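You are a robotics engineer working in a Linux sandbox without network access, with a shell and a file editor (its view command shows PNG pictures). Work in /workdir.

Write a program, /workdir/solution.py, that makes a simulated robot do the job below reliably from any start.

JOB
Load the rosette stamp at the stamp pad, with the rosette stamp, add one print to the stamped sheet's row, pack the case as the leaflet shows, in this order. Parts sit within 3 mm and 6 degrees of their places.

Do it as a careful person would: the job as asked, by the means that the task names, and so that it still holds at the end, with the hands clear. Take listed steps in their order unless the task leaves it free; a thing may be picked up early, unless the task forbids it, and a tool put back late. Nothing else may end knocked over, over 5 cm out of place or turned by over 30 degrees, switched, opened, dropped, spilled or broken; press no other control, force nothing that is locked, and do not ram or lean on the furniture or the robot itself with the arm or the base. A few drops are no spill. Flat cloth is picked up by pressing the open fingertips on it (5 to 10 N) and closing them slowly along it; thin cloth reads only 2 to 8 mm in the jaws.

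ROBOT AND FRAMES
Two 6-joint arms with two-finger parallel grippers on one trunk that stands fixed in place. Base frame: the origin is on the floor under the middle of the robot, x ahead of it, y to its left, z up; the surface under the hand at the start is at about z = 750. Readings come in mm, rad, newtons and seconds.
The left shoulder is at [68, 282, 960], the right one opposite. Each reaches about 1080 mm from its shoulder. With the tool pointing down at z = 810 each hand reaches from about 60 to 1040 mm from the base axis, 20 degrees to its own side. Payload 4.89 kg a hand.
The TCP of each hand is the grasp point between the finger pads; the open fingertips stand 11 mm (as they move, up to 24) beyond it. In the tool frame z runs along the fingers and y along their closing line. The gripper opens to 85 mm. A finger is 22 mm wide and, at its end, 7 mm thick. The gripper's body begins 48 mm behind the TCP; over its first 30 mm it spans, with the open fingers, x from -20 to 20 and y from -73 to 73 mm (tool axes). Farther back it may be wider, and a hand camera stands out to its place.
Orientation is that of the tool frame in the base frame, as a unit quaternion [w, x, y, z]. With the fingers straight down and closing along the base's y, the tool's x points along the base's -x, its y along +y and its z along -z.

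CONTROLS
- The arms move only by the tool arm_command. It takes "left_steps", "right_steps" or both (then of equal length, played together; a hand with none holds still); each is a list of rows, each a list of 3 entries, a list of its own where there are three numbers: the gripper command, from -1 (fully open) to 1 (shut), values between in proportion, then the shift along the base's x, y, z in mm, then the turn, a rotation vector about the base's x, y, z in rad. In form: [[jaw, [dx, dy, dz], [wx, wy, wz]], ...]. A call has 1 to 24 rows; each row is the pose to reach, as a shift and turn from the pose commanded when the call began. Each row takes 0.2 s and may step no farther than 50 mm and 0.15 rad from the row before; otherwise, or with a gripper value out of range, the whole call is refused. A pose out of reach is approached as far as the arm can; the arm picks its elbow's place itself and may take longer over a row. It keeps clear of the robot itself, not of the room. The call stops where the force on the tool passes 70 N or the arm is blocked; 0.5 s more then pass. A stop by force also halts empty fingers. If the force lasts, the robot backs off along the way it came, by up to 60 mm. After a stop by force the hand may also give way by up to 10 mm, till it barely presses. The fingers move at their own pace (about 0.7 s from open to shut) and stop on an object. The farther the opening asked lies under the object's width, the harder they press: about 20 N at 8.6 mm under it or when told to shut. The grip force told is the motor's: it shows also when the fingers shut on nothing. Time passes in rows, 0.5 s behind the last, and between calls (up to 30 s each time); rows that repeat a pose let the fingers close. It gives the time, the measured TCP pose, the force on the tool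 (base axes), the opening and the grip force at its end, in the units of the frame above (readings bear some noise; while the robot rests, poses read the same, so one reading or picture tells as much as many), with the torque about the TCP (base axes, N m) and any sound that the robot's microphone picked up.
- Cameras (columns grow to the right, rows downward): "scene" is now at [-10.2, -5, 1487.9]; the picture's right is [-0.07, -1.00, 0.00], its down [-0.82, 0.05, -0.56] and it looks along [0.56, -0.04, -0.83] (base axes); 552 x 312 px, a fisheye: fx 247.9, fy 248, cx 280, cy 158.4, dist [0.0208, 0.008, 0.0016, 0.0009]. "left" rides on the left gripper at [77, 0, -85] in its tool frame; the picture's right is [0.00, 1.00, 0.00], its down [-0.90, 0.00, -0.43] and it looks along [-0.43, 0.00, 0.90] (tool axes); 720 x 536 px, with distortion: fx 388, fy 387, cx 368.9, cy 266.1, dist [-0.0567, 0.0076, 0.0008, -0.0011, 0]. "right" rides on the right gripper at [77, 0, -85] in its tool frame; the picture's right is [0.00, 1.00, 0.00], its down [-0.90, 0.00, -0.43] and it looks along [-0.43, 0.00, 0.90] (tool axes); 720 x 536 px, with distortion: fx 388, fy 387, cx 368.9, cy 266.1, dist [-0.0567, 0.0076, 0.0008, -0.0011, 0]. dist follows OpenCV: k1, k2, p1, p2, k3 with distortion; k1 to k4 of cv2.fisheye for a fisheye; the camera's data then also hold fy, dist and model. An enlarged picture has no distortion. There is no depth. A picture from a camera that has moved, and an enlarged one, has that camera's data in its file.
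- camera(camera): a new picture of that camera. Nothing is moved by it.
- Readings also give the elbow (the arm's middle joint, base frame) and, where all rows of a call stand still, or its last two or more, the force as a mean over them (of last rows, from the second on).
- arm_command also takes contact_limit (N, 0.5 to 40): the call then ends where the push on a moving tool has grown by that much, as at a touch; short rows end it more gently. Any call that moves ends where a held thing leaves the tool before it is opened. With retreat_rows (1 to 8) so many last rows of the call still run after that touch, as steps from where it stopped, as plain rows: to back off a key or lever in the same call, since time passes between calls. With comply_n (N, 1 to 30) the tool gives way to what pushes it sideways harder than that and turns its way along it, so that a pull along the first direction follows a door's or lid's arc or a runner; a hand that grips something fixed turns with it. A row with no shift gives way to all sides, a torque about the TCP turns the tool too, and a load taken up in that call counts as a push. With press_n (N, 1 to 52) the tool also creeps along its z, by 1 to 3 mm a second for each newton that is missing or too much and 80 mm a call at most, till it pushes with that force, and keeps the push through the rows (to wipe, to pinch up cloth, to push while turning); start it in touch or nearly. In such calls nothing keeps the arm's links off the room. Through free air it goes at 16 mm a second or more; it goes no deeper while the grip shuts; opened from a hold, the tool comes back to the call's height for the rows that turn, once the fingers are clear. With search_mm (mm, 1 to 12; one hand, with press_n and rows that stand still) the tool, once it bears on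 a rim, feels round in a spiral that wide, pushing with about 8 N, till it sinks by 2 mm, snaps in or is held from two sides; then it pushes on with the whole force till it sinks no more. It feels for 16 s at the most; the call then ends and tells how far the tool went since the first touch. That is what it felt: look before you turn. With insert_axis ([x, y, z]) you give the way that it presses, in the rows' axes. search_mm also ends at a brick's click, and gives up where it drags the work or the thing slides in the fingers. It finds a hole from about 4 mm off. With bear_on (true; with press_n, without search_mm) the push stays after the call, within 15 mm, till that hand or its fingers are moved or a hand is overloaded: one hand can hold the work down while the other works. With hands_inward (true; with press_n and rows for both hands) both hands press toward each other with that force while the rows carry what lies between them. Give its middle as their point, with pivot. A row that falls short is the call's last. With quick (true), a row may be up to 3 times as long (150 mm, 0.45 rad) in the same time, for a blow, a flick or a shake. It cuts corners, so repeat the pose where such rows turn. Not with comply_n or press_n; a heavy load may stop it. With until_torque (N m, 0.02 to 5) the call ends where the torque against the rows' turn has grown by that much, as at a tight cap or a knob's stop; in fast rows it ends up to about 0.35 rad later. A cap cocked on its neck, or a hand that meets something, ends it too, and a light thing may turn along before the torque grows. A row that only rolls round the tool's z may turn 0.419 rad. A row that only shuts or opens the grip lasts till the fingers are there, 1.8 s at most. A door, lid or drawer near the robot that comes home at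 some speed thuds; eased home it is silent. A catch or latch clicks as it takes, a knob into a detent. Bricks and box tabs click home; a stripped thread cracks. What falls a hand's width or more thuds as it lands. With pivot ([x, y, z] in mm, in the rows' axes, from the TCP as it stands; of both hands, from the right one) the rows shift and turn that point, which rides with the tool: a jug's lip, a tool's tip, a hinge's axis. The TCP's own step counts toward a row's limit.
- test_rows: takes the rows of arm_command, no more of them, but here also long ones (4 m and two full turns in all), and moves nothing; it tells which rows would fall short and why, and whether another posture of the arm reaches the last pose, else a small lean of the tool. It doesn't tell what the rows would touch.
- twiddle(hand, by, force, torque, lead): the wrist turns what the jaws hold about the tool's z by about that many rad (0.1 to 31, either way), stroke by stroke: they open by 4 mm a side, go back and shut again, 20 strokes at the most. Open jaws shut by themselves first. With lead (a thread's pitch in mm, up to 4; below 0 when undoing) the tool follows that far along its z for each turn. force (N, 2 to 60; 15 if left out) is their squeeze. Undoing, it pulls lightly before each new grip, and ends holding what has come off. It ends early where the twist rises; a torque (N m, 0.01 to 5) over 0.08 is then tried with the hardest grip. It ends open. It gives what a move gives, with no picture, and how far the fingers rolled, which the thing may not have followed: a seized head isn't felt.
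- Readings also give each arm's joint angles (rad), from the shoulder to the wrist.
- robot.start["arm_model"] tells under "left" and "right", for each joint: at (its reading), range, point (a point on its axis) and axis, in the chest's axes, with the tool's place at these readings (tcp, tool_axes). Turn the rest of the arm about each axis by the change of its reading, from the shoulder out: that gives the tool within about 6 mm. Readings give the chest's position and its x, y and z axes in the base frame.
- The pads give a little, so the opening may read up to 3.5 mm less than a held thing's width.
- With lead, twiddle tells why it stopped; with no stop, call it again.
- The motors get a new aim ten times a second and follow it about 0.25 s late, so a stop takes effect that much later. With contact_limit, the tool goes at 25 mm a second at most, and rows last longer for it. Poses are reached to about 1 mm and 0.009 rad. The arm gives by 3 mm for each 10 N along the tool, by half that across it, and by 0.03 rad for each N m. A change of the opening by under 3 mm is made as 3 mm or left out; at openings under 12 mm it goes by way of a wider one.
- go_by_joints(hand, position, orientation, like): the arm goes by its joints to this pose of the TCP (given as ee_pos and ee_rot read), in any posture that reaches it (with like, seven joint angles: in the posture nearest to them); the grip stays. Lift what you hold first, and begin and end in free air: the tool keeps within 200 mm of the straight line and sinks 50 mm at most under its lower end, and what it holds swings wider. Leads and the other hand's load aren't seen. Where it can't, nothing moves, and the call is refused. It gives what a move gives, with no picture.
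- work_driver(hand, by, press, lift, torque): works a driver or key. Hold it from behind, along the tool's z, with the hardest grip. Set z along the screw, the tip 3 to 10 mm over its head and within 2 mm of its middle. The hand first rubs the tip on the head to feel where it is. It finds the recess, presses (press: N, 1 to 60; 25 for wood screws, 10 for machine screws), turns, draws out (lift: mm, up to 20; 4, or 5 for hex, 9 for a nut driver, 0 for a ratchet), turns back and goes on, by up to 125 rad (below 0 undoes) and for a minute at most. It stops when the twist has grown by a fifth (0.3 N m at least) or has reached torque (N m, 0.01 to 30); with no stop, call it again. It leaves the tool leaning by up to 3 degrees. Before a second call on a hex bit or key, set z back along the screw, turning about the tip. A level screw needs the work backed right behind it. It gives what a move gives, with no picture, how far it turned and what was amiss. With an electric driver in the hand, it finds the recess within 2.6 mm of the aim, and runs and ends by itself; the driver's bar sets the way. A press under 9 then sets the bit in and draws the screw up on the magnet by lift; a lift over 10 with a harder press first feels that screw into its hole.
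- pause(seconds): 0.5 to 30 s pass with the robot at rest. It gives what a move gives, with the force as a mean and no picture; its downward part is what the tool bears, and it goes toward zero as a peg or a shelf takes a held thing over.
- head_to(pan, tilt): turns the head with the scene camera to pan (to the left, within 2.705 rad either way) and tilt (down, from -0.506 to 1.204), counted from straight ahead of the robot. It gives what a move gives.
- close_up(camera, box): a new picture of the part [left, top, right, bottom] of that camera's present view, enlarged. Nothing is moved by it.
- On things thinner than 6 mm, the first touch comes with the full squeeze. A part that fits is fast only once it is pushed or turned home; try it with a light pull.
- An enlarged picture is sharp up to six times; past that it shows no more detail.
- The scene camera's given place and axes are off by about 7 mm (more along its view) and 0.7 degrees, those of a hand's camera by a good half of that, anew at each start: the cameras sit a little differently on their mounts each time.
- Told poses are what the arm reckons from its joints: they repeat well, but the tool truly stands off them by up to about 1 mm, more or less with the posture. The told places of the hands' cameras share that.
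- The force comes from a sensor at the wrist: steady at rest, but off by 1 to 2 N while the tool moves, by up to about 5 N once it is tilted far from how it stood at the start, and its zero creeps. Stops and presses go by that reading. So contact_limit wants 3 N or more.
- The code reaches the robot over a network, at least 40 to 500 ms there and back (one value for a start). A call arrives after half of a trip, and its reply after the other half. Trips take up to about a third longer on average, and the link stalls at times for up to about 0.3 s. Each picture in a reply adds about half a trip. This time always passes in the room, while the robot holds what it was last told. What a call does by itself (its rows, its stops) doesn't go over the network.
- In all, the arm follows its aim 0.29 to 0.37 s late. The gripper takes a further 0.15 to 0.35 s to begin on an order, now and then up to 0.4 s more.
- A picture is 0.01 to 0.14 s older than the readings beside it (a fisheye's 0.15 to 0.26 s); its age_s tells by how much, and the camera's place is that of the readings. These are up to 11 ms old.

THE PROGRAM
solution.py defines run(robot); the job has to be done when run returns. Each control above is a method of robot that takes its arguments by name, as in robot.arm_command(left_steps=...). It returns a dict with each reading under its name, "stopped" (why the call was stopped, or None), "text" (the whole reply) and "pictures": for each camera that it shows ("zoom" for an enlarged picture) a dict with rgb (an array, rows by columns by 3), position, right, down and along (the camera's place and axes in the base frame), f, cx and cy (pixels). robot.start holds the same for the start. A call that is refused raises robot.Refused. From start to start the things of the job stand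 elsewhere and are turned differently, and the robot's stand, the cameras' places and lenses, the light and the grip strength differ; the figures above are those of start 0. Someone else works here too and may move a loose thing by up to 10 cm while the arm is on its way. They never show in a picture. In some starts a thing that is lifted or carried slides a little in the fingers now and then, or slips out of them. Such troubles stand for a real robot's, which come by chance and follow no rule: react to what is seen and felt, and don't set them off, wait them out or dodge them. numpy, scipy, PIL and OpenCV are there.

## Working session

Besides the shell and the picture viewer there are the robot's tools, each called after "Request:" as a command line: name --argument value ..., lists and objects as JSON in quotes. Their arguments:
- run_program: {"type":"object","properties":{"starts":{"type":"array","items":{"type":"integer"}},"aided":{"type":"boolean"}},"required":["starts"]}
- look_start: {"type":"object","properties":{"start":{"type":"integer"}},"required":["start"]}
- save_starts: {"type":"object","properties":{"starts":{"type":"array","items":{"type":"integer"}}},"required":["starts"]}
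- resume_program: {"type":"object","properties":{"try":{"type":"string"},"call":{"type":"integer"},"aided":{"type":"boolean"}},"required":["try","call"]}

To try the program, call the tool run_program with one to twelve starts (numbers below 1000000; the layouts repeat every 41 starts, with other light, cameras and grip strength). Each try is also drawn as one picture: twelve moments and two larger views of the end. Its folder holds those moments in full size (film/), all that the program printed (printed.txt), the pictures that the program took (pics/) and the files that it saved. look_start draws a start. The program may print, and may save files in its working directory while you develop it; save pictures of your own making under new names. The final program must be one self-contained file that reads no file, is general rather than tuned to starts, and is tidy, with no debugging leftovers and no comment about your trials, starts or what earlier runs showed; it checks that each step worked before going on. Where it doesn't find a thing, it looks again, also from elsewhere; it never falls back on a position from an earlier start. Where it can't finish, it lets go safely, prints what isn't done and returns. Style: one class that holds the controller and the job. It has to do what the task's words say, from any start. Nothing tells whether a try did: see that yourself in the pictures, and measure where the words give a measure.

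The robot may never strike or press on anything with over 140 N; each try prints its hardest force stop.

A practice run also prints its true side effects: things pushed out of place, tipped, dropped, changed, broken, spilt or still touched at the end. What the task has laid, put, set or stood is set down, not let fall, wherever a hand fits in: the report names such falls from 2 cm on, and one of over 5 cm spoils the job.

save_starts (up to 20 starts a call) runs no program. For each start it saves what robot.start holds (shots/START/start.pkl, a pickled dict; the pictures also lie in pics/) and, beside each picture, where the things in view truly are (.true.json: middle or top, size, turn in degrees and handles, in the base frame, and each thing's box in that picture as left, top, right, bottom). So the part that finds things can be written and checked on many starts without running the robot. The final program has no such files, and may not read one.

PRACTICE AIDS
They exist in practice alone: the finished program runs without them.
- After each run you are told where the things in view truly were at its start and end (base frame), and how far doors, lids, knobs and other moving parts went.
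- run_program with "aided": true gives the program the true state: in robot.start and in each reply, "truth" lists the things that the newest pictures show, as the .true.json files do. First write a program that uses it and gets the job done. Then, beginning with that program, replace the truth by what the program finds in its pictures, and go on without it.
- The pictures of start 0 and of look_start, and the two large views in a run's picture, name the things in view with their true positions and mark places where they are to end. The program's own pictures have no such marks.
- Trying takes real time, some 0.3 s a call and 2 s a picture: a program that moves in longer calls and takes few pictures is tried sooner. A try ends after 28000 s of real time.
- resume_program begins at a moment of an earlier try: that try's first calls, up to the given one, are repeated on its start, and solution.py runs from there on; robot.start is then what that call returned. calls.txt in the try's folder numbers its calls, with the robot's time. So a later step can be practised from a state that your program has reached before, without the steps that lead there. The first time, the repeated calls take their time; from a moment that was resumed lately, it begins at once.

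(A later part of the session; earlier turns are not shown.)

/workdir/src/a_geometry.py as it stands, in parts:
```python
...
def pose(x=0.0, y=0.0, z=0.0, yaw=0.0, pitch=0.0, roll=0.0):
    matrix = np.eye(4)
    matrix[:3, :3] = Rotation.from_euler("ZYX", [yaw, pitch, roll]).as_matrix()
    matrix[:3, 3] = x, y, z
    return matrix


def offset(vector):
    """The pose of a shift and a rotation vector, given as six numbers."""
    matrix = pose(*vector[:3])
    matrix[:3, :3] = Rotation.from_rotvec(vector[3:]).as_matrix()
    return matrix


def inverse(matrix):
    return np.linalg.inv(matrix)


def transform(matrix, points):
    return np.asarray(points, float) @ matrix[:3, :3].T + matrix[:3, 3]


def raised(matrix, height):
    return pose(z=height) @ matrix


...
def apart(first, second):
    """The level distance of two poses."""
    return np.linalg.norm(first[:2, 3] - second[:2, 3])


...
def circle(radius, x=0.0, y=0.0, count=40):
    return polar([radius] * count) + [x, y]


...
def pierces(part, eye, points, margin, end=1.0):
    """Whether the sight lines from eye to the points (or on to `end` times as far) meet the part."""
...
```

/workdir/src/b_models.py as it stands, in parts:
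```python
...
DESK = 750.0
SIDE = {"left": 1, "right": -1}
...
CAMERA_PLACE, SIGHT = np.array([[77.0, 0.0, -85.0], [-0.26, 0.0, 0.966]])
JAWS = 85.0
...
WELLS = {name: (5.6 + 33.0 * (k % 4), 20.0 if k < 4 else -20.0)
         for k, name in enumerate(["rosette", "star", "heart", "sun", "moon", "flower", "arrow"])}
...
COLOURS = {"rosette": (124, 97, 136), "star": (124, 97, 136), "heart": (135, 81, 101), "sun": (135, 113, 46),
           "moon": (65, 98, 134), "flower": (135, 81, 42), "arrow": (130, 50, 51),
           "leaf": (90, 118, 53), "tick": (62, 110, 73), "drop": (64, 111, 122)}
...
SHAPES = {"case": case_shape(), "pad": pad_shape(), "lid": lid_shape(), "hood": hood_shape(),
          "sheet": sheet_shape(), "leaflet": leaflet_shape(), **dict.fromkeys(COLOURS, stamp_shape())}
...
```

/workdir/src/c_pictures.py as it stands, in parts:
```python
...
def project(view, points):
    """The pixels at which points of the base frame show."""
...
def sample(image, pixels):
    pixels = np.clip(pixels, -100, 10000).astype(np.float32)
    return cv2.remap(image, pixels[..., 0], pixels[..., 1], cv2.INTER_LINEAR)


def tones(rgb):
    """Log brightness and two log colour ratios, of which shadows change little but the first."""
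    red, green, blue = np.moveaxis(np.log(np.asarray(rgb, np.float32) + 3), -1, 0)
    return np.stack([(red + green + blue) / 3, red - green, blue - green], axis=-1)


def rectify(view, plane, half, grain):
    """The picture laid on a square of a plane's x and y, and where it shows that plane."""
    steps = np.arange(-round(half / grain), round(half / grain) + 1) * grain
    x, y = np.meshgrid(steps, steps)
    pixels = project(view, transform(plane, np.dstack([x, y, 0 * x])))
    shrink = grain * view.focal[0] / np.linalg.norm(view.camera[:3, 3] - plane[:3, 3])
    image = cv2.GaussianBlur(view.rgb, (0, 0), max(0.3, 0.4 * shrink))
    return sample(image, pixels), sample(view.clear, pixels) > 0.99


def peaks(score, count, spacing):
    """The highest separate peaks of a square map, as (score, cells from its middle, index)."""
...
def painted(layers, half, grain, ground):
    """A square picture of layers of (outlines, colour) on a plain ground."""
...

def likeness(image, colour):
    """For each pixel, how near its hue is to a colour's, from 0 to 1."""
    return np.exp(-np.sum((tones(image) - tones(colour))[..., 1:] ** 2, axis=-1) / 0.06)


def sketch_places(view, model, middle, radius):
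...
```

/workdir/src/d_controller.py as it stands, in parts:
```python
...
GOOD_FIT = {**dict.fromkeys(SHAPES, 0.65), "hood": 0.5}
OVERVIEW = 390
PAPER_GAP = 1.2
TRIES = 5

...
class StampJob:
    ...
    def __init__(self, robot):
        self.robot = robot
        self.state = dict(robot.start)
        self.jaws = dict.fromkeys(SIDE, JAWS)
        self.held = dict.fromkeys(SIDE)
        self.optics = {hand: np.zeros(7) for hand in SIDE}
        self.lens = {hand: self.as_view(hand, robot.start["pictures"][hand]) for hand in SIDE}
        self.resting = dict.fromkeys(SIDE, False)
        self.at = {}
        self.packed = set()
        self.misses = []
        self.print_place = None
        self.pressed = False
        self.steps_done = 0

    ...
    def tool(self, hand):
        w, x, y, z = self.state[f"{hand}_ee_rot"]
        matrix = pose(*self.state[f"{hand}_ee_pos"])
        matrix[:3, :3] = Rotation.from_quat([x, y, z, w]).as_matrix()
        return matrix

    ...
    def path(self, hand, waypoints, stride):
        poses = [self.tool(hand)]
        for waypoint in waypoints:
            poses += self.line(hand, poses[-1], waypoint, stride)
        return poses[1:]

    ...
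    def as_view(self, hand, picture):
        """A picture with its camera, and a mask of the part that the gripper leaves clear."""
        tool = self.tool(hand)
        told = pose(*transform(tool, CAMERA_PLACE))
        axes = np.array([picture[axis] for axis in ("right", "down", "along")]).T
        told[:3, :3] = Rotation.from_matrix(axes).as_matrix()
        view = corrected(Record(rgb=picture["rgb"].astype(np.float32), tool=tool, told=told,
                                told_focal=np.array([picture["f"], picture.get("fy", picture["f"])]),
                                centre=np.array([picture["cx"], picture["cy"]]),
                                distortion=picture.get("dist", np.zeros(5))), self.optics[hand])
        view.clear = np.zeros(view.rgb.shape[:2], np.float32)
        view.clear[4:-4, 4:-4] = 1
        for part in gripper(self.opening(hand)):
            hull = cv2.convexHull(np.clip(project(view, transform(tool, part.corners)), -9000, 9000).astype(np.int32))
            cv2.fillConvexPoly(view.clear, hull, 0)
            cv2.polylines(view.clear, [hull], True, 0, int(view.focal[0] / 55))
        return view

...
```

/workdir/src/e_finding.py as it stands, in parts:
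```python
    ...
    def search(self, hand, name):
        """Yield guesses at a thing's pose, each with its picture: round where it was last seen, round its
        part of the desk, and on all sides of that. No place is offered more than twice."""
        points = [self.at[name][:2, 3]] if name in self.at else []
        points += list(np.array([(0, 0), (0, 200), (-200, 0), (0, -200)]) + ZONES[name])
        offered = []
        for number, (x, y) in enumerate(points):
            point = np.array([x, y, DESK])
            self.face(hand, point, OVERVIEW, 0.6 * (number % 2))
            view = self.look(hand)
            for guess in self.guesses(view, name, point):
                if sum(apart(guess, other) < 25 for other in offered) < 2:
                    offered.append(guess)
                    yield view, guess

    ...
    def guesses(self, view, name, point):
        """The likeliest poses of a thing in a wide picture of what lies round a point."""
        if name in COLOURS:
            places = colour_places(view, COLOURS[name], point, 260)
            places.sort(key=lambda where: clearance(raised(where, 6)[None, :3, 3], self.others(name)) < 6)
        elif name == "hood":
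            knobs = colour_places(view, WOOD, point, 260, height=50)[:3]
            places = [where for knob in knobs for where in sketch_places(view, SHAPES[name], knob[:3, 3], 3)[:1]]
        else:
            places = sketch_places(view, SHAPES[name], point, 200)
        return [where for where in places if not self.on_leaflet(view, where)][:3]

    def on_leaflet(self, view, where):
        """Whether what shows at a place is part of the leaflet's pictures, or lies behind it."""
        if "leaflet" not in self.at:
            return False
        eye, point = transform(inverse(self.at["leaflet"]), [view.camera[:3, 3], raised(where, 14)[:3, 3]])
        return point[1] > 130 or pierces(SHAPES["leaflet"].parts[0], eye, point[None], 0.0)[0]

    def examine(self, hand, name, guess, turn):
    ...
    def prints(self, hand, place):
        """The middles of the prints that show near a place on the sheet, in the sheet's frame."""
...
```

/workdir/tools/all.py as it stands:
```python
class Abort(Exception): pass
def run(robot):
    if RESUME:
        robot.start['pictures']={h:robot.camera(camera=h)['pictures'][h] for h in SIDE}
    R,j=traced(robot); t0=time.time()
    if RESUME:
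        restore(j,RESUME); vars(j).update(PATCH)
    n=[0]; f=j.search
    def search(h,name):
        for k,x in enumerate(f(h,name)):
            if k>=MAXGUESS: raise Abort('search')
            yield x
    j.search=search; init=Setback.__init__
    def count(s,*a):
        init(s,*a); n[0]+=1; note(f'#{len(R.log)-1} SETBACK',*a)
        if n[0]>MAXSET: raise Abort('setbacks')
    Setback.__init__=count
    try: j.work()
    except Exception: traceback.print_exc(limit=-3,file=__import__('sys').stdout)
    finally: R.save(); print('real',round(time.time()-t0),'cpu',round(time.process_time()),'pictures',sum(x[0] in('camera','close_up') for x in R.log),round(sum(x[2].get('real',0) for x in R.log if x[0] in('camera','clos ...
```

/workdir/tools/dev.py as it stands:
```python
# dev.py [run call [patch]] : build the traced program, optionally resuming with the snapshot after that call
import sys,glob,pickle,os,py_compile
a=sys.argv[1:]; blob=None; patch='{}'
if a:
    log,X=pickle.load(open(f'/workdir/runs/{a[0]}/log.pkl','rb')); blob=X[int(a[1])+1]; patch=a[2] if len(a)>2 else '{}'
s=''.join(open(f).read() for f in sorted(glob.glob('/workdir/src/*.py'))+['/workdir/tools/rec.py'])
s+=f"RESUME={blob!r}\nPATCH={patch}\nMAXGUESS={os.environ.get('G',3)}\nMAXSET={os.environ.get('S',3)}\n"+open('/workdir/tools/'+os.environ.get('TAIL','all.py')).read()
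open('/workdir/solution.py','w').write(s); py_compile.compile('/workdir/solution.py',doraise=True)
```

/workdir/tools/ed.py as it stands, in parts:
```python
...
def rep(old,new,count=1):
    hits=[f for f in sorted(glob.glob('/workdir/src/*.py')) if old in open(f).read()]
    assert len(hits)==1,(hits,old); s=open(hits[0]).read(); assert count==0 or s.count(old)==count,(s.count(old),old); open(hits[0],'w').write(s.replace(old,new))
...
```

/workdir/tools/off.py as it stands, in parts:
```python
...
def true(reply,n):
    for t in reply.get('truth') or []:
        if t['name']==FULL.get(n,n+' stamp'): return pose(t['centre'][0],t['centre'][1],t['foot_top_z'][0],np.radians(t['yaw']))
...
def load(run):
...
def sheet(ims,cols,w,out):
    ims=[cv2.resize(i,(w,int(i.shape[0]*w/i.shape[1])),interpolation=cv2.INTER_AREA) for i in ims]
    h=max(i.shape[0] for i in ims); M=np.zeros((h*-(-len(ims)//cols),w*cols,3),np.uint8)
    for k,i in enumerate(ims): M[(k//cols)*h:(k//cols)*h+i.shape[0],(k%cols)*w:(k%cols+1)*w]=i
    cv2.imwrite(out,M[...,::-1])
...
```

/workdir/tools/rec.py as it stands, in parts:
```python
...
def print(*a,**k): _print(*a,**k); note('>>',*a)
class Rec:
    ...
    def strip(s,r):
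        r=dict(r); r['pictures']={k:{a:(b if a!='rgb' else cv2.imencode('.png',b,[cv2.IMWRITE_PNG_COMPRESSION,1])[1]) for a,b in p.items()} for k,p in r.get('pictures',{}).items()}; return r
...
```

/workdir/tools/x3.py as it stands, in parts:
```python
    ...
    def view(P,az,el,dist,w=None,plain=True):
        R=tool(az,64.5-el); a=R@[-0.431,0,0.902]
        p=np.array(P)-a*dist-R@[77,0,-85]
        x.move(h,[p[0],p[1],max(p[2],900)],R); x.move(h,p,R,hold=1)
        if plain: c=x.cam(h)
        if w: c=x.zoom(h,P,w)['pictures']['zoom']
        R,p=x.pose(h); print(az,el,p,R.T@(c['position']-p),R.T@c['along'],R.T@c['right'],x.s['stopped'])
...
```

```bash
cd /workdir && cat > /tmp/col.py <<'E'
import sys; sys.path.insert(0,'/workdir/tools')
from off import *
import os
out=[]
for d in sorted(glob.glob('/workdir/runs/02[0-3]_*')):
    run=os.path.basename(d)
    try: j,log,V,X=load(run)
    except Exception as e: print(run,e); continue
    for k,(n,a,r) in enumerate(log):
        if n!='camera': continue
        T={m:true(r,m) for m in COLOURS}; T={m:t for m,t in T.items() if t is not None}
        if r[a['camera']+'_ee_pos'][2]<1000 or not T: continue
        v=V[k](); 
        # the point that the camera faces
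        eye=v.camera[:3,3]; s=v.tool[:3,:3]@SIGHT; p=eye+s*(DESK-eye[2])/s[2]
        T={m:t for m,t in T.items() if np.abs(t[:2,3]-p[:2]).max()<240 and sample(v.clear,project(v,transform(t,[[0,0,14],[12,0,5],[-12,0,5],[0,12,5],[0,-12,5]]))[None]).min()>.99 and m in WELLS and m not in j.packed}
        if T:
            d={**vars(v)}; d.pop('reply'); d['rgb']=d['rgb'].astype(np.uint8); d['clear']=d['clear'].astype(np.uint8)
            out.append((run,k,d,p,T))
pickle.dump(out,open('/tmp/col.pkl','wb')); print(len(out))
E
python3 /tmp/col.py
cat > /tmp/col2.py <<'E'
import sys; sys.path.insert(0,'/workdir/tools')
from off import *
import collections
out=pickle.load(open('/tmp/col.pkl','rb'))
def cp(view, colour, middle, radius, height=14):
    grain = 1.5
    image, shown = rectify(view, pose(*middle[:2], DESK + height), radius, grain)
    inner, outer = (painted([([circle(size)], 1)], 30, grain, 0) for size in (12, 28))
    outer -= painted([([circle(20)], 1)], 30, grain, 0)
    score = cv2.filter2D(likeness(image, colour) * shown, -1, inner / inner.sum() - 1.5 * outer / outer.sum())
    return [(value,middle[:2] + cells * grain) for value, cells, _ in peaks(score, 6, 14) if value > 0.15]
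if len(sys.argv)>1: exec(open(sys.argv[1]).read())
R=collections.defaultdict(list)
for run,k,d,p,T in out:
    v=Record(**d); v.rgb=v.rgb.astype(np.float32); v.clear=v.clear.astype(np.float32)
    for m,t in T.items():
        P=cp(v,COLOURS[m],p,260); twins=[u for o,u in T.items() if COLOURS[o]==COLOURS[m] and o!=m]
        P=[x for x in P if not any(np.linalg.norm(x[1]-u[:2,3])<12 for u in twins)]
        hit=[i for i,x in enumerate(P) if np.linalg.norm(x[1]-t[:2,3])<12]
        rank=hit[0] if hit else 9; best=max([x[0] for i,x in enumerate(P) if i not in hit],default=0)
        R[m].append((rank,P[hit[0]][0] if hit else 0,best))
        if rank: print(run,k,m,rank,'%.2f %.2f'%R[m][-1][1:],P[0][1] if P else '',t[:2,3])
for m,v in R.items():
    v=np.array(v); print(m,len(v),'bad',(v[:,0]>0).sum(),'true',np.percentile(v[:,1],[0,10,50]),'false',np.percentile(v[:,2],[50,90,100]))
E
python3 /tmp/col2.py | tail -70
```

```text
Traceback (most recent call last):
  File "/tmp/col.py", line 12, in <module>
    if r[a['camera']+'_ee_pos'][2]<1000 or not T: continue
       ~^^^^^^^^^^^^^^^^^^^^^^^
KeyError: 'right_ee_pos'
Traceback (most recent call last):
  File "/tmp/col2.py", line 4, in <module>
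    out=pickle.load(open('/tmp/col.pkl','rb'))
                    ~~~~^^^^^^^^^^^^^^^^^^^^^
FileNotFoundError: [Errno 2] No such file or directory: '/tmp/col.pkl'
```

```bash
cd /workdir && python3 - <<'E'
s=open('/tmp/col.py').read()
s=s.replace("        if r[a['camera']+'_ee_pos'][2]<1000 or not T: continue\n        v=V[k](); ","        if not T or k not in V: continue\n        v=V[k]()\n        if v.tool[2,3]<990: continue")
open('/tmp/col.py','w').write(s)
E
python3 /tmp/col.py; python3 /tmp/col2.py | tail -70
```

```text
441
020_start31 3 sun 1 0.62 0.76 [ 496.03 -240.31] [ 768. -341.]
020_start37 3 moon 1 0.59 0.88 [ 461.19 -134.07] [ 778. -172.]
020_start40 11 sun 1 0.67 0.80 [550.33 -12.68] [ 870. -108.]
020_start8 11 sun 1 0.61 0.76 [ 636.69 -404.82] [ 924. -255.]
020_start8 41 star 1 0.87 0.89 [922.55 110.82] [800. 131.]
021_start2 262 flower 1 0.43 0.47 [562.56 149.35] [814. -69.]
021_start21 11 sun 1 0.60 0.69 [ 593.76 -296.81] [ 915. -170.]
021_start21 24 star 1 0.87 0.89 [843.74 268.98] [689. 237.]
021_start37 3 moon 1 0.57 0.88 [ 461.21 -133.97] [ 778. -172.]
021_start4 45 sun 1 0.59 0.65 [ 567.12 -234.18] [ 824. -104.]
021_start4 58 sun 1 0.50 0.54 [ 564.88 -231.32] [ 824. -104.]
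021_start5 11 sun 1 0.52 0.68 [ 584.28 -323.62] [ 820. -171.]
021_start5 11 moon 1 0.64 0.86 [ 545.28 -224.62] [ 821. -212.]
021_start6 24 sun 1 0.55 0.61 [ 532.46 -249.86] [ 824. -104.]
021_start6 126 rosette 9 0.00 0.66 [756.34 374.46] [723. 358.]
021_start7 26 star 1 0.88 0.90 [857.87  41.79] [718.  94.]
021_start7 136 rosette 9 0.00 0.82 [746.08 179.97] [724. 159.]
021_start9 11 sun 1 0.61 0.66 [ 654.84 -365.03] [ 921. -185.]
021_start9 182 sun 1 0.45 0.49 [ 657.77 -364.95] [ 921. -185.]
022_start11 11 sun 1 0.63 0.72 [ 651.34 -347.92] [ 924. -205.]
022_start11 24 rosette 1 0.89 0.94 [ 637.22 -252.39] [910. 147.]
022_start11 24 star 1 0.87 0.94 [ 637.22 -252.39] [751. 146.]
022_start12 11 sun 1 0.57 0.62 [ 547.61 -319.1 ] [ 821. -140.]
022_start12 24 heart 9 0.00 0.87 [826.44 209.16] [829. -94.]
022_start12 24 sun 1 0.20 0.26 [ 773.94 -135.84] [ 821. -140.]
022_start12 24 flower 9 0.00 0.88 [ 635.94 -221.34] [786. -91.]
022_start12 24 arrow 1 0.24 0.46 [826.44 -93.84] [ 774. -177.]
022_start12 26 heart 2 0.24 0.89 [826.22 208.66] [829. -94.]
022_start12 26 sun 1 0.21 0.28 [ 772.22 -134.84] [ 821. -140.]
022_start12 26 flower 9 0.00 0.46 [565.22 108.16] [786. -91.]
022_start12 26 arrow 1 0.23 0.49 [826.22 -94.34] [ 774. -177.]
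022_start15 11 sun 1 0.52 0.66 [ 573.84 -473.66] [ 871. -294.]
022_start16 11 sun 1 0.58 0.65 [ 611.53 -384.75] [ 874. -264.]
022_start17 11 sun 1 0.56 0.63 [ 640.93 -248.34] [ 922. -118.]
022_start17 24 sun 1 0.48 0.54 [ 638.69 -250.01] [ 922. -118.]
022_start18 11 sun 1 0.58 0.65 [ 611.91 -365.39] [ 863. -232.]
022_start19 193 heart 1 0.60 0.76 [1048.05 -223.92] [ 771. -240.]
022_start19 193 sun 1 0.42 0.59 [1049.55 -180.42] [ 763. -286.]
022_start19 193 arrow 1 0.51 0.59 [1040.55 -352.92] [ 717. -323.]
022_start20 11 sun 1 0.51 0.62 [ 630.82 -439.98] [ 866. -325.]
022_start25 11 sun 1 0.59 0.72 [ 606.64 -338.21] [ 873. -202.]
022_start25 11 moon 1 0.78 0.82 [ 558.64 -242.21] [ 878. -244.]
023_start17 11 sun 1 0.54 0.62 [ 641.98 -249.75] [ 922. -118.]
023_start17 24 sun 1 0.51 0.55 [ 639.4  -249.85] [ 922. -118.]
023_start17 187 flower 1 0.52 0.53 [ 697.41 -498.73] [880. -75.]
023_start17 261 flower 1 0.47 0.55 [ 774.78 -278.6 ] [881. -76.]
023_start18 11 sun 1 0.56 0.64 [ 612.75 -365.78] [ 863. -232.]
023_start26 11 sun 1 0.66 0.69 [ 671.39 -355.18] [ 918. -241.]
023_start26 186 sun 1 0.50 0.51 [ 670.87 -355.06] [ 918. -241.]
023_start27 11 sun 1 0.53 0.67 [ 619.34 -395.83] [ 860. -285.]
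023_start28 11 moon 1 0.56 0.85 [ 534.42 -150.94] [ 862. -161.]
023_start30 11 sun 1 0.60 0.71 [ 619.79 -433.36] [ 878. -282.]
023_start32 11 sun 1 0.55 0.63 [ 617.4  -336.84] [ 874. -204.]
023_start33 11 sun 1 0.60 0.63 [ 636.88 -306.56] [ 924. -154.]
023_start34 3 sun 1 0.57 0.81 [ 480.17 -309.41] [ 762. -175.]
023_start34 193 moon 1 0.64 0.73 [1066.88 -195.61] [ 765. -216.]
023_start34 193 flower 1 0.50 0.80 [1066.88 -152.11] [ 724. -129.]
023_start34 193 arrow 1 0.48 0.54 [1066.88 -107.11] [ 719. -216.]
023_start36 11 sun 1 0.57 0.74 [ 607.51 -238.39] [ 860. -114.]
023_start36 16 arrow 9 0.00 0.77 [ 810.52 -156.5 ] [ 823. -161.]
023_start36 24 sun 1 0.60 0.66 [ 608.35 -233.86] [ 860. -114.]
023_start36 24 moon 1 0.76 0.79 [ 576.85 -134.86] [ 869. -155.]
023_start38 11 sun 1 0.62 0.64 [ 637.47 -254.13] [ 874. -104.]
heart 148 bad 4 true [0.   0.68 0.82] false [0.25 0.69 0.89]
sun 141 bad 39 true [0.2  0.43 0.55] false [0.   0.68 0.81]
moon 100 bad 7 true [0.29 0.55 0.76] false [0.33 0.77 0.88]
flower 173 bad 6 true [0.   0.48 0.61] false [0.27 0.5  0.88]
arrow 133 bad 7 true [0.   0.45 0.61] false [0.37 0.58 0.77]
rosette 208 bad 5 true [0.   0.83 0.91] false [0.27 0.58 0.94]
star 285 bad 5 true [0.27 0.81 0.87] false [0.3  0.66 0.94]
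```

```bash
cd /workdir && cat > /tmp/col3.py <<'E'
import sys; sys.path.insert(0,'/workdir/tools')
from off import *
import collections
out=pickle.load(open('/tmp/col.pkl','rb')); R=collections.defaultdict(list); F=[]
disc=painted([([circle(11)],1)],15,1.0,0)>.9
for run,k,d,p,T in out:
    v=Record(**d); v.rgb=v.rgb.astype(np.float32); v.clear=v.clear.astype(np.float32)
    for m,t in T.items():
        im,_=rectify(v,pose(*t[:2,3],DESK+14),15,1.0); R[m].append(np.median(tones(im)[disc],axis=0))
    if (run,k) in(('023_start17',187),('023_start17',261),('021_start2',262),('022_start12',26)):
        q={187:(697.4,-498.7),261:(774.8,-278.6),262:(562.6,149.4),26:(565,108)}[k]
        im,_=rectify(v,pose(*q,DESK+14),15,1.0); print(run,k,np.median(tones(im)[disc],axis=0),R['flower'][-1]); F.append(cv2.resize(np.clip(rectify(v,pose(*q,DESK+14),60,0.5)[0]*1.3,0,255).astype(np.uint8),(240,240)))
for m,v in R.items():
    v=np.array(v); print(m,tones(COLOURS[m]),np.median(v,0),np.percentile(v,5,axis=0),np.percentile(v,95,axis=0))
sheet(F,4,240,'/tmp/m.png')
E
python3 /tmp/col3.py
```

```text
021_start2 262 [ 3.39  0.39 -0.54] [ 4.45  0.56 -0.62]
022_start12 26 [ 3.23  0.49 -0.54] [ 3.79  0.71 -0.85]
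023_start17 187 [ 2.66  0.43 -0.62] [ 3.97  0.58 -0.72]
023_start17 261 [ 3.32  0.37 -0.59] [ 4.18  0.55 -0.66]
heart [4.67 0.5  0.21] [4.38 0.51 0.22] [4.15 0.43 0.16] [4.71 0.57 0.27]
sun [ 4.52  0.17 -0.86] [ 4.25  0.17 -0.83] [ 4.02  0.1  -1.01] [ 4.57  0.23 -0.65]
moon [ 4.58 -0.4   0.3 ] [ 4.24 -0.39  0.32] [ 4.01 -0.47  0.26] [ 4.57 -0.31  0.38]
flower [ 4.39  0.5  -0.62] [ 4.18  0.51 -0.59] [ 3.96  0.42 -0.7 ] [ 4.49  0.57 -0.46]
arrow [4.28 0.92 0.02] [ 3.95  0.9  -0.01] [ 3.69  0.77 -0.09] [4.3  1.   0.07]
rosette [4.79 0.24 0.33] [4.59 0.24 0.32] [4.27 0.17 0.25] [4.91 0.28 0.37]
star [4.79 0.24 0.33] [4.51 0.24 0.33] [4.18 0.17 0.27] [4.82 0.28 0.37]
```

View /tmp/m.png

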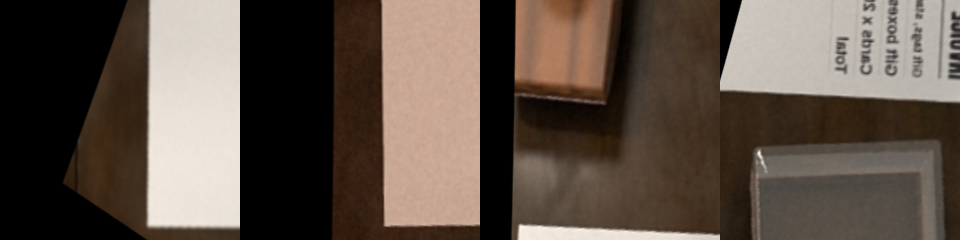

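```bash
cd /workdir && cat > /tmp/col4.py <<'E'
import sys; sys.path.insert(0,'/workdir/tools')
from off import *
import collections
out=pickle.load(open('/tmp/col.pkl','rb')); R=collections.defaultdict(list); G=collections.defaultdict(list); A=[]
disc=painted([([circle(11)],1)],15,1.0,0)>.9
for run,k,d,p,T in out:
    v=Record(**d); v.rgb=v.rgb.astype(np.float32); v.clear=v.clear.astype(np.float32)
    m_=cv2.erode((v.clear==0).astype(np.uint8),np.ones((21,21)))>0
    g=tones(v.rgb[m_].mean(axis=0)); G[run,'L' if v.tool[1,3]>-100 else 'R'].append(g)
    for m,t in T.items():
        im,_=rectify(v,pose(*t[:2,3],DESK+14),15,1.0); c=np.median(tones(im)[disc],axis=0); A.append(np.r_[c-tones(COLOURS[m]),g])
A=np.array(A); print('raw',A[:,:3].std(0),np.abs(A[:,:3]-np.median(A[:,:3],0)).max(0)); D=A[:,:3]-A[:,3:]; print('bal',D.std(0),np.percentile(np.abs(D-np.median(D,0)),[99,100],axis=0),np.median(A,0))
for i in range(3): print(np.polyfit(A[:,3+i],A[:,i],1))
for k,v in G.items():
    v=np.array(v)
    if np.abs(np.median(v,0)[1:]-np.median(A[:,4:],0)).max()>0.08 or v[:,1:].std(0).max()>0.04: print(k,len(v),np.median(v,0),v.std(0))
E
python3 /tmp/col4.py; grep -n "exam\|SETB" runs/022_start12/trace.txt | head -14
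```

```text
raw [0.2  0.06 0.07] [0.75 0.5  0.64]
bal [0.21 0.03 0.06] [[0.61 0.1  0.23]
 [0.83 0.45 0.61]] [-0.26  0.    0.    4.01  0.01 -0.03]
[ 0.4  -1.86]
[ 0.93 -0.01]
[0.94 0.04]
('020_start1', 'R') 3 [ 3.98 -0.1   0.04] [0.19 0.02 0.02]
('021_start4', 'L') 11 [ 3.93  0.03 -0.03] [0.07 0.04 0.03]
('022_start12', 'L') 7 [ 4.01  0.22 -0.19] [0.15 0.02 0.01]
('022_start19', 'L') 7 [ 3.97 -0.08  0.05] [0.14 0.01 0.01]
('023_start28', 'R') 2 [ 3.89 -0.08  0.04] [0.03 0.01 0.01]
2:#13 t29 exam hood True [641.5 -197.0 750.5 | -88.7 t0.0] 0.97 true [641.0, -197.0] 750.0 -89.0 t0
4:#26 t64 exam sheet True [721.5 58.4 750.4 | 89.4 t0.0] 1.00 
7:#33 t74 exam rosette True [829.9 215.5 750.4 | 63.0 t0.0] 1.00 true [830.0, 216.0] 750.0 -116.0 t0
8:#37 t82 exam star True [604.6 215.5 750.7 | 31.0 t0.0] 1.00 true [604.0, 216.0] 750.0 -41.0 t0
10:#43 t94 exam lid True [753.8 343.1 752.4 | -83.6 t0.0] 0.98 true [754.0, 344.0] 752.0 -83.0 t0
16:#58 t129 exam pad True [755.0 343.6 750.1 | -83.6 t0.0] 0.91 true [755.0, 344.0] 750.0 -83.0 t0
21:#71 t162 exam rosette True [829.9 215.3 750.7 | 63.0 t0.0] 1.00 true [830.0, 216.0] 750.0 -116.0 t0
34:#103 t225 exam rosette True [854.9 74.8 750.9 | 119.2 t0.0] 1.00 true [855.0, 75.0] 750.0 -61.0 t0
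39:#115 t250 exam pad True [499.2 205.2 750.3 | -22.4 t0.0] 0.98 true [499.0, 205.0] 750.0 -22.0 t0
45:#129 t284 exam pad True [527.9 -146.2 756.0 | -91.2 t0.0] 0.99 true [528.0, -146.0] 756.0 -91.0 t0
48:#131 t289 exam lid True [486.6 91.6 750.7 | -22.5 t0.0] 1.00 true [487.0, 92.0] 750.0 -22.0 t0
64:#165 t363 exam lid True [526.0 -147.1 758.5 | -91.2 t0.0] 0.99 true [526.0, -147.0] 758.0 -91.0 t0
73:#181 t395 exam rosette True [545.4 -221.0 756.6 | 88.6 t0.0] 1.00 true [545.0, -221.0] 756.0 -91.0 t0
76:#183 t401 exam star True [604.6 215.5 750.3 | 31.0 t0.0] 1.00 true [604.0, 216.0] 750.0 -41.0 t0
```

```bash
cd /workdir && grep -c "slipped" runs/02[0-3]_*/trace.txt | grep -v ":0"; grep -h "SETBACK" runs/02[0-3]_*/trace.txt | sed 's/#[0-9]* //' | sort | uniq -c | sort -rn
cat > /tmp/e.py <<'E'
from ed import *
rep('''def likeness(image, colour):
    """For each pixel, how near its hue is to a colour's, from 0 to 1."""
    return np.exp(-np.sum((tones(image) - tones(colour))[..., 1:] ** 2, axis=-1) / 0.06)
''','''def likeness(image, colour):
    """For each pixel, from 0 to 1, how near its hue is to a colour's, unless it is much darker."""
    difference = tones(image) - tones(colour)
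    return np.exp(-np.sum(difference[..., 1:] ** 2, axis=-1) / 0.06) * np.clip(difference[..., 0] / 0.6 + 2.2, 0, 1)
''')
rep('''def rectify(view''','''def white_balance(view):
    """The gains that make the grey gripper in a picture look grey."""
    grey = view.rgb[cv2.erode(1 - view.clear, np.ones((21, 21))) > 0].mean(axis=0)
    return grey.mean() / grey


def rectify(view''')
rep('''        self.lens = {hand: self.as_view(hand, robot.start["pictures"][hand]) for hand in SIDE}
''','''        self.gains = dict.fromkeys(SIDE, 1.0)
        self.lens = {hand: self.as_view(hand, robot.start["pictures"][hand]) for hand in SIDE}
        self.gains = {hand: white_balance(self.lens[hand]) for hand in SIDE}
''')
rep('''rgb=picture["rgb"].astype(np.float32), tool''','''rgb=picture["rgb"].astype(np.float32) * self.gains[hand], tool''')
rep('''        offered = []
''','''        offered = []
        if not self.held[hand]:
            self.jaws[hand] = JAWS
''')
rep('''        return [where for where in places if not self.on_leaflet(view, where)][:3]

    def on_leaflet(self, view, where):
        """Whether what shows at a place is part of the leaflet's pictures, or lies behind it."""
        if "leaflet" not in self.at:
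            return False
        eye, point = transform(inverse(self.at["leaflet"]), [view.camera[:3, 3], raised(where, 14)[:3, 3]])
        return point[1] > 130 or pierces(SHAPES["leaflet"].parts[0], eye, point[None], 0.0)[0]
''','''        return [where for where in places if not self.off_limits(view, where)][:3]

    def off_limits(self, view, where):
        """Whether what shows at a place is on or behind the leaflet, or far aside among the desk's other tools."""
        if "leaflet" not in self.at:
            return False
        eye, point = transform(inverse(self.at["leaflet"]), [view.camera[:3, 3], raised(where, 14)[:3, 3]])
        return (abs(where[1, 3] - self.at["sheet"][1, 3]) > WORK_WIDTH / 2 or point[1] > 130
                or pierces(SHAPES["leaflet"].parts[0], eye, point[None], 0.0)[0])
''')
rep('''OVERVIEW = 390
''','''OVERVIEW, WORK_WIDTH = 390, 960
''')
rep("TRIES = 5","TRIES = 8")
E
cd tools && PYTHONPATH=. python3 /tmp/e.py; cd ..; cat tools/ed.py; python3 /tmp/col.py;  python3 /tmp/col2.py | grep -v "sun\|moon" | tail -40
```

```text
runs/020_start21/trace.txt:4
runs/020_start31/trace.txt:2
runs/020_start37/trace.txt:4
runs/021_start2/trace.txt:2
runs/021_start37/trace.txt:2
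runs/023_start18/trace.txt:6
runs/023_start35/trace.txt:2
     12 SETBACK the rosette is nowhere to be seen
      6 SETBACK the fingers did not close on the pad
      6 SETBACK the case does not stay where it was seen
      5 SETBACK the lid slipped out of the fingers
      4 SETBACK the rosette slipped out of the fingers
      4 SETBACK the pad has been moved
      4 SETBACK the fingers did not close on the lid
      4 SETBACK the case is nowhere to be seen
      3 SETBACK the star has been moved
      3 SETBACK the hood cannot be made out in the fingers
      2 SETBACK the stamp does not stand in the row
      2 SETBACK the pad slipped out of the fingers
      2 SETBACK the lid has been moved
      2 SETBACK the hood does not sit right
      1 SETBACK the star cannot be made out in the fingers
      1 SETBACK the rosette has been moved
      1 SETBACK the pad does not sit right
      1 SETBACK the moon does not sit right
      1 SETBACK the heart does not sit right
      1 SETBACK the fingers met something on their way to the pad
      1 SETBACK the fingers did not close on the star
      1 SETBACK the fingers did not close on the rosette
      1 SETBACK the fingers did not close on the flower
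import glob
def rep(old,new,count=1):
    hits=[f for f in sorted(glob.glob('/workdir/src/*.py')) if old in open(f).read()]
    assert len(hits)==1,(hits,old); s=open(hits[0]).read(); assert count==0 or s.count(old)==count,(s.count(old),old); open(hits[0],'w').write(s.replace(old,new))
def block(start,end,new):
    "replace from start up to (not including) end; end None = end of file"
    hits=[f for f in sorted(glob.glob('/workdir/src/*.py')) if start in open(f).read()]
    assert len(hits)==1,(hits,start); s=open(hits[0]).read(); a=s.index(start); b=len(s) if end is None else s.index(end,a+1); open(hits[0],'w').write(s[:a]+new+s[b:])
441
020_start21 24 star 1 0.83 0.92 [842.91 265.96] [689. 237.]
020_start21 56 star 1 0.89 0.91 [847.23 266.31] [689. 237.]
020_start21 212 rosette 9 0.00 0.66 [836.16 327.36] [824. 310.]
020_start21 230 rosette 9 0.00 0.65 [834.26 338.7 ] [824. 309.]
020_start22 66 star 1 0.82 0.83 [953.29 215.53] [753. 238.]
020_start31 56 star 1 0.79 0.79 [669.61 136.86] [618. 114.]
020_start31 150 rosette 1 0.66 0.68 [ 434.67 -315.7 ] [ 534. -119.]
020_start37 57 star 2 0.32 0.38 [766.63 416.35] [630. 311.]
020_start8 41 star 1 0.85 0.90 [922.55 110.82] [800. 131.]
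021_start21 24 star 1 0.81 0.93 [842.24 268.98] [689. 237.]
021_start21 56 star 1 0.88 0.90 [846.86 266.68] [689. 237.]
021_start6 126 rosette 9 0.00 0.65 [756.34 372.96] [723. 358.]
021_start7 26 star 1 0.82 0.87 [856.37  43.29] [718.  94.]
021_start7 136 rosette 9 0.00 0.83 [746.08 179.97] [724. 159.]
022_start11 24 star 1 0.82 0.85 [ 638.72 -252.39] [751. 146.]
022_start13 173 arrow 1 0.27 0.28 [ 818.08 -353.29] [ 773. -230.]
022_start18 91 star 1 0.79 0.82 [990.9  189.45] [723. 224.]
022_start18 151 star 1 0.79 0.80 [990.28 190.06] [723. 224.]
022_start19 193 heart 1 0.59 0.73 [1048.05 -223.92] [ 771. -240.]
022_start19 193 arrow 1 0.51 0.55 [1040.55 -352.92] [ 717. -323.]
022_start20 148 rosette 1 0.42 0.56 [777.6   93.49] [565.   4.]
023_start26 26 rosette 1 0.72 0.83 [ 678.07 -253.16] [869. 205.]
023_start26 26 star 1 0.64 0.83 [ 678.07 -253.16] [737. 225.]
023_start27 26 star 1 0.78 0.80 [ 618.96 -301.43] [738. 109.]
023_start34 193 flower 1 0.36 0.75 [1066.88 -152.11] [ 724. -129.]
023_start34 193 arrow 1 0.37 0.61 [1066.88 -107.11] [ 719. -216.]
023_start36 16 arrow 9 0.00 0.72 [ 810.52 -156.5 ] [ 823. -161.]
023_start36 24 star 1 0.81 0.85 [834.85 267.14] [783. 239.]
heart 148 bad 1 true [0.56 0.67 0.81] false [0.24 0.68 0.75]
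flower 173 bad 1 true [0.35 0.46 0.6 ] false [0.15 0.45 0.75]
arrow 133 bad 4 true [0.   0.43 0.63] false [0.34 0.54 0.72]
rosette 208 bad 7 true [0.   0.75 0.88] false [0.21 0.6  0.85]
star 285 bad 15 true [0.32 0.71 0.82] false [0.22 0.66 0.93]
```

```bash
cd /workdir && for v in "3.0 0.6" "3.3 0.4" "2.8 0.8"; do set -- $v; cat > /tmp/v.py <<E
def likeness(image, colour):
    t=tones(image); difference = t - tones(colour)
    return np.exp(-np.sum(difference[..., 1:] ** 2, axis=-1) / 0.06) * np.clip((t[..., 0]-$1) / $2, 0, 1)
E
echo $v; python3 /tmp/col2.py /tmp/v.py > /tmp/o.txt; tail -7 /tmp/o.txt; grep "flower\|arrow" /tmp/o.txt | head -n -2; done
```

```text
3.0 0.6
heart 148 bad 2 true [0.   0.68 0.82] false [0.24 0.71 0.87]
sun 141 bad 30 true [0.36 0.42 0.56] false [0.   0.65 0.81]
moon 100 bad 5 true [0.52 0.61 0.72] false [0.36 0.77 0.86]
flower 173 bad 1 true [0.37 0.47 0.61] false [0.17 0.46 0.75]
arrow 133 bad 4 true [0.   0.41 0.62] false [0.34 0.53 0.72]
rosette 208 bad 6 true [0.   0.82 0.9 ] false [0.23 0.65 0.91]
star 285 bad 9 true [0.32 0.8  0.86] false [0.24 0.7  0.94]
022_start13 173 arrow 1 0.25 0.28 [ 818.08 -353.29] [ 773. -230.]
022_start19 193 arrow 1 0.50 0.52 [1040.55 -352.92] [ 717. -323.]
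023_start34 193 flower 1 0.38 0.75 [1066.88 -152.11] [ 724. -129.]
023_start34 193 arrow 1 0.36 0.60 [1066.88 -107.11] [ 719. -216.]
023_start36 16 arrow 9 0.00 0.72 [ 810.52 -156.5 ] [ 823. -161.]
3.3 0.4
heart 148 bad 2 true [0.   0.68 0.82] false [0.24 0.71 0.87]
sun 141 bad 24 true [0.34 0.42 0.56] false [0.   0.62 0.81]
moon 100 bad 1 true [0.47 0.59 0.72] false [0.36 0.73 0.86]
flower 173 bad 1 true [0.3  0.45 0.6 ] false [0.   0.43 0.75]
arrow 133 bad 11 true [0.   0.32 0.57] false [0.32 0.5  0.71]
rosette 208 bad 6 true [0.   0.81 0.9 ] false [0.22 0.65 0.88]
star 285 bad 9 true [0.32 0.8  0.86] false [0.24 0.68 0.94]
020_start1 260 arrow 1 0.29 0.37 [ 868.59 -452.3 ] [ 827. -318.]
021_start37 183 arrow 2 0.20 0.23 [ 765.15 -337.08] [ 732. -176.]
021_start5 202 arrow 2 0.21 0.31 [ 819.26 -353.27] [ 775. -210.]
022_start13 173 arrow 9 0.00 0.28 [ 816.58 -354.79] [ 773. -230.]
022_start14 3 arrow 1 0.47 0.51 [ 487.94 -284.82] [ 781. -196.]
022_start14 11 arrow 1 0.35 0.36 [ 815.53 -355.65] [ 781. -196.]
022_start14 192 arrow 4 0.16 0.25 [ 816.62 -355.57] [ 781. -196.]
023_start34 193 flower 1 0.30 0.75 [1066.88 -152.11] [ 724. -129.]
023_start34 193 arrow 2 0.22 0.49 [1065.38 -108.61] [ 719. -216.]
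023_start35 215 arrow 1 0.19 0.24 [ 816.76 -353.15] [ 779. -188.]
023_start36 16 arrow 9 0.00 0.71 [ 810.52 -156.5 ] [ 823. -161.]
023_start36 24 arrow 1 0.40 0.41 [ 572.35 -199.36] [ 823. -161.]
2.8 0.8
heart 148 bad 2 true [0.   0.68 0.82] false [0.24 0.71 0.87]
sun 141 bad 33 true [0.36 0.42 0.56] false [0.   0.66 0.81]
moon 100 bad 8 true [0.53 0.61 0.72] false [0.36 0.77 0.86]
flower 173 bad 1 true [0.38 0.47 0.61] false [0.17 0.46 0.75]
arrow 133 bad 3 true [0.   0.43 0.62] false [0.34 0.54 0.72]
rosette 208 bad 7 true [0.   0.83 0.9 ] false [0.23 0.65 0.91]
star 285 bad 9 true [0.32 0.81 0.86] false [0.25 0.71 0.94]
022_start19 193 arrow 1 0.51 0.54 [1040.55 -352.92] [ 717. -323.]
023_start34 193 flower 1 0.39 0.75 [1066.88 -152.11] [ 724. -129.]
023_start34 193 arrow 1 0.38 0.60 [1066.88 -107.11] [ 719. -216.]
023_start36 16 arrow 9 0.00 0.72 [ 810.52 -156.5 ] [ 823. -161.]
```

```bash
cd /workdir && cat > /tmp/e.py <<'E'
from ed import *
rep('''    """For each pixel, from 0 to 1, how near its hue is to a colour's, unless it is much darker."""
    difference = tones(image) - tones(colour)
    return np.exp(-np.sum(difference[..., 1:] ** 2, axis=-1) / 0.06) * np.clip(difference[..., 0] / 0.6 + 2.2, 0, 1)
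''','''    """For each pixel, from 0 to 1, how near its hue is to a colour's; deep shadows do not count."""
    seen = tones(image)
    return np.exp(-np.sum((seen - tones(colour))[..., 1:] ** 2, axis=-1) / 0.06) * np.clip(seen[..., 0] - 2.7, 0, 1)
''')
E
cd tools && PYTHONPATH=. python3 /tmp/e.py; cd ..; python3 /tmp/col2.py | tail -7; cat > tools/lint.py <<'E'
import ast,re,collections,glob
s=''.join(open(f).read() for f in sorted(glob.glob('/workdir/src/*.py')))
for i,l in enumerate(s.split('\n'),1):
    if len(l)>120: print(i,len(l),l.strip())
c=collections.Counter(re.findall(r'[A-Za-z_]\w*',s)); t=ast.parse(s)
for n in ast.walk(t):
    if isinstance(n,(ast.FunctionDef,ast.ClassDef)) and c[n.name]<2: print('unused',n.name)
    if isinstance(n,ast.Name) and isinstance(n.ctx,ast.Store) and c[n.id]<2: print('unused',n.id)
    if isinstance(n,ast.Attribute) and isinstance(n.ctx,ast.Store) and c[n.attr]<2: print('unused',n.attr)
    if isinstance(n,ast.alias) and c[(n.asname or n.name)]<2: print('unused',n.name)
    if isinstance(n,ast.FunctionDef):
        names={m.id for m in ast.walk(n) if isinstance(m,ast.Name) and isinstance(m.ctx,ast.Load)}
        for m in ast.walk(n):
            if isinstance(m,ast.Name) and isinstance(m.ctx,ast.Store) and m.id not in names and m.id!='_': print('unused local',n.name,m.id)
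            if isinstance(m,ast.arg) and m.arg not in names and m.arg!='self': print('unused arg',n.name,m.arg)
print(s.count('\n'),'lines')
E
python3 tools/lint.py
```

```text
heart 148 bad 2 true [0.   0.68 0.82] false [0.24 0.71 0.87]
sun 141 bad 30 true [0.36 0.42 0.56] false [0.   0.65 0.81]
moon 100 bad 7 true [0.51 0.61 0.72] false [0.36 0.76 0.86]
flower 173 bad 1 true [0.37 0.47 0.61] false [0.17 0.46 0.75]
arrow 133 bad 3 true [0.   0.42 0.61] false [0.34 0.54 0.72]
rosette 208 bad 7 true [0.   0.82 0.9 ] false [0.23 0.65 0.9 ]
star 285 bad 9 true [0.32 0.8  0.86] false [0.25 0.7  0.94]
133 127 near = local[np.all((local > model.corners.min(axis=0) - least) & (local < model.corners.max(axis=0) + least), axis=1)]
352 121 return Record(**{**vars(view), "camera": view.told @ offset(optics[:6]), "focal": view.told_focal * (1 + optics[6])})
405 122 """For each place of a square pattern in the image, its best correlation when turned by the angles, and that angle."""
991 121 score[cv2.matchTemplate(ink, (pattern - pattern.mean()) / pattern.var() / pattern.size, cv2.TM_CCORR) < 0.02] = 0
1243 122 return any(np.linalg.norm(middle - self.print_place[:2, 3]) < 8 for middle in self.prints(hand, self.print_place))
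unused __init__
1338 lines
```

```bash
cd /workdir && cat > /tmp/e.py <<'E'
from ed import *
rep('''        near = local[np.all((local > model.corners.min(axis=0) - least) & (local < model.corners.max(axis=0) + least), axis=1)]
''','''        low, high = model.corners.min(axis=0) - least, model.corners.max(axis=0) + least
        near = local[np.all((low < local) & (local < high), axis=1)]
''')
rep('''    return Record(**{**vars(view), "camera": view.told @ offset(optics[:6]), "focal": view.told_focal * (1 + optics[6])})
''','''    camera, focal = view.told @ offset(optics[:6]), view.told_focal * (1 + optics[6])
    return Record(**{**vars(view), "camera": camera, "focal": focal})
''')
rep('''For each place of a square pattern in the image, its best correlation when turned by the angles, and that angle.''','''For each place of a square pattern in the image, its best correlation over the angles, and that angle.''')
rep('''        score[cv2.matchTemplate(ink, (pattern - pattern.mean()) / pattern.var() / pattern.size, cv2.TM_CCORR) < 0.02] = 0
''','''        depth = cv2.matchTemplate(ink, (pattern - pattern.mean()) / pattern.var() / pattern.size, cv2.TM_CCORR)
        score[depth < 0.02] = 0
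''')
rep('''        return any(np.linalg.norm(middle - self.print_place[:2, 3]) < 8 for middle in self.prints(hand, self.print_place))
''','''        return any(apart(pose(*middle), self.print_place) < 8 for middle in self.prints(hand, self.print_place))
''')
E
cd tools && PYTHONPATH=. python3 /tmp/e.py; cd ..; python3 tools/lint.py; S=16 G=14 python3 tools/dev.py
```

```text
unused __init__
1341 lines
```

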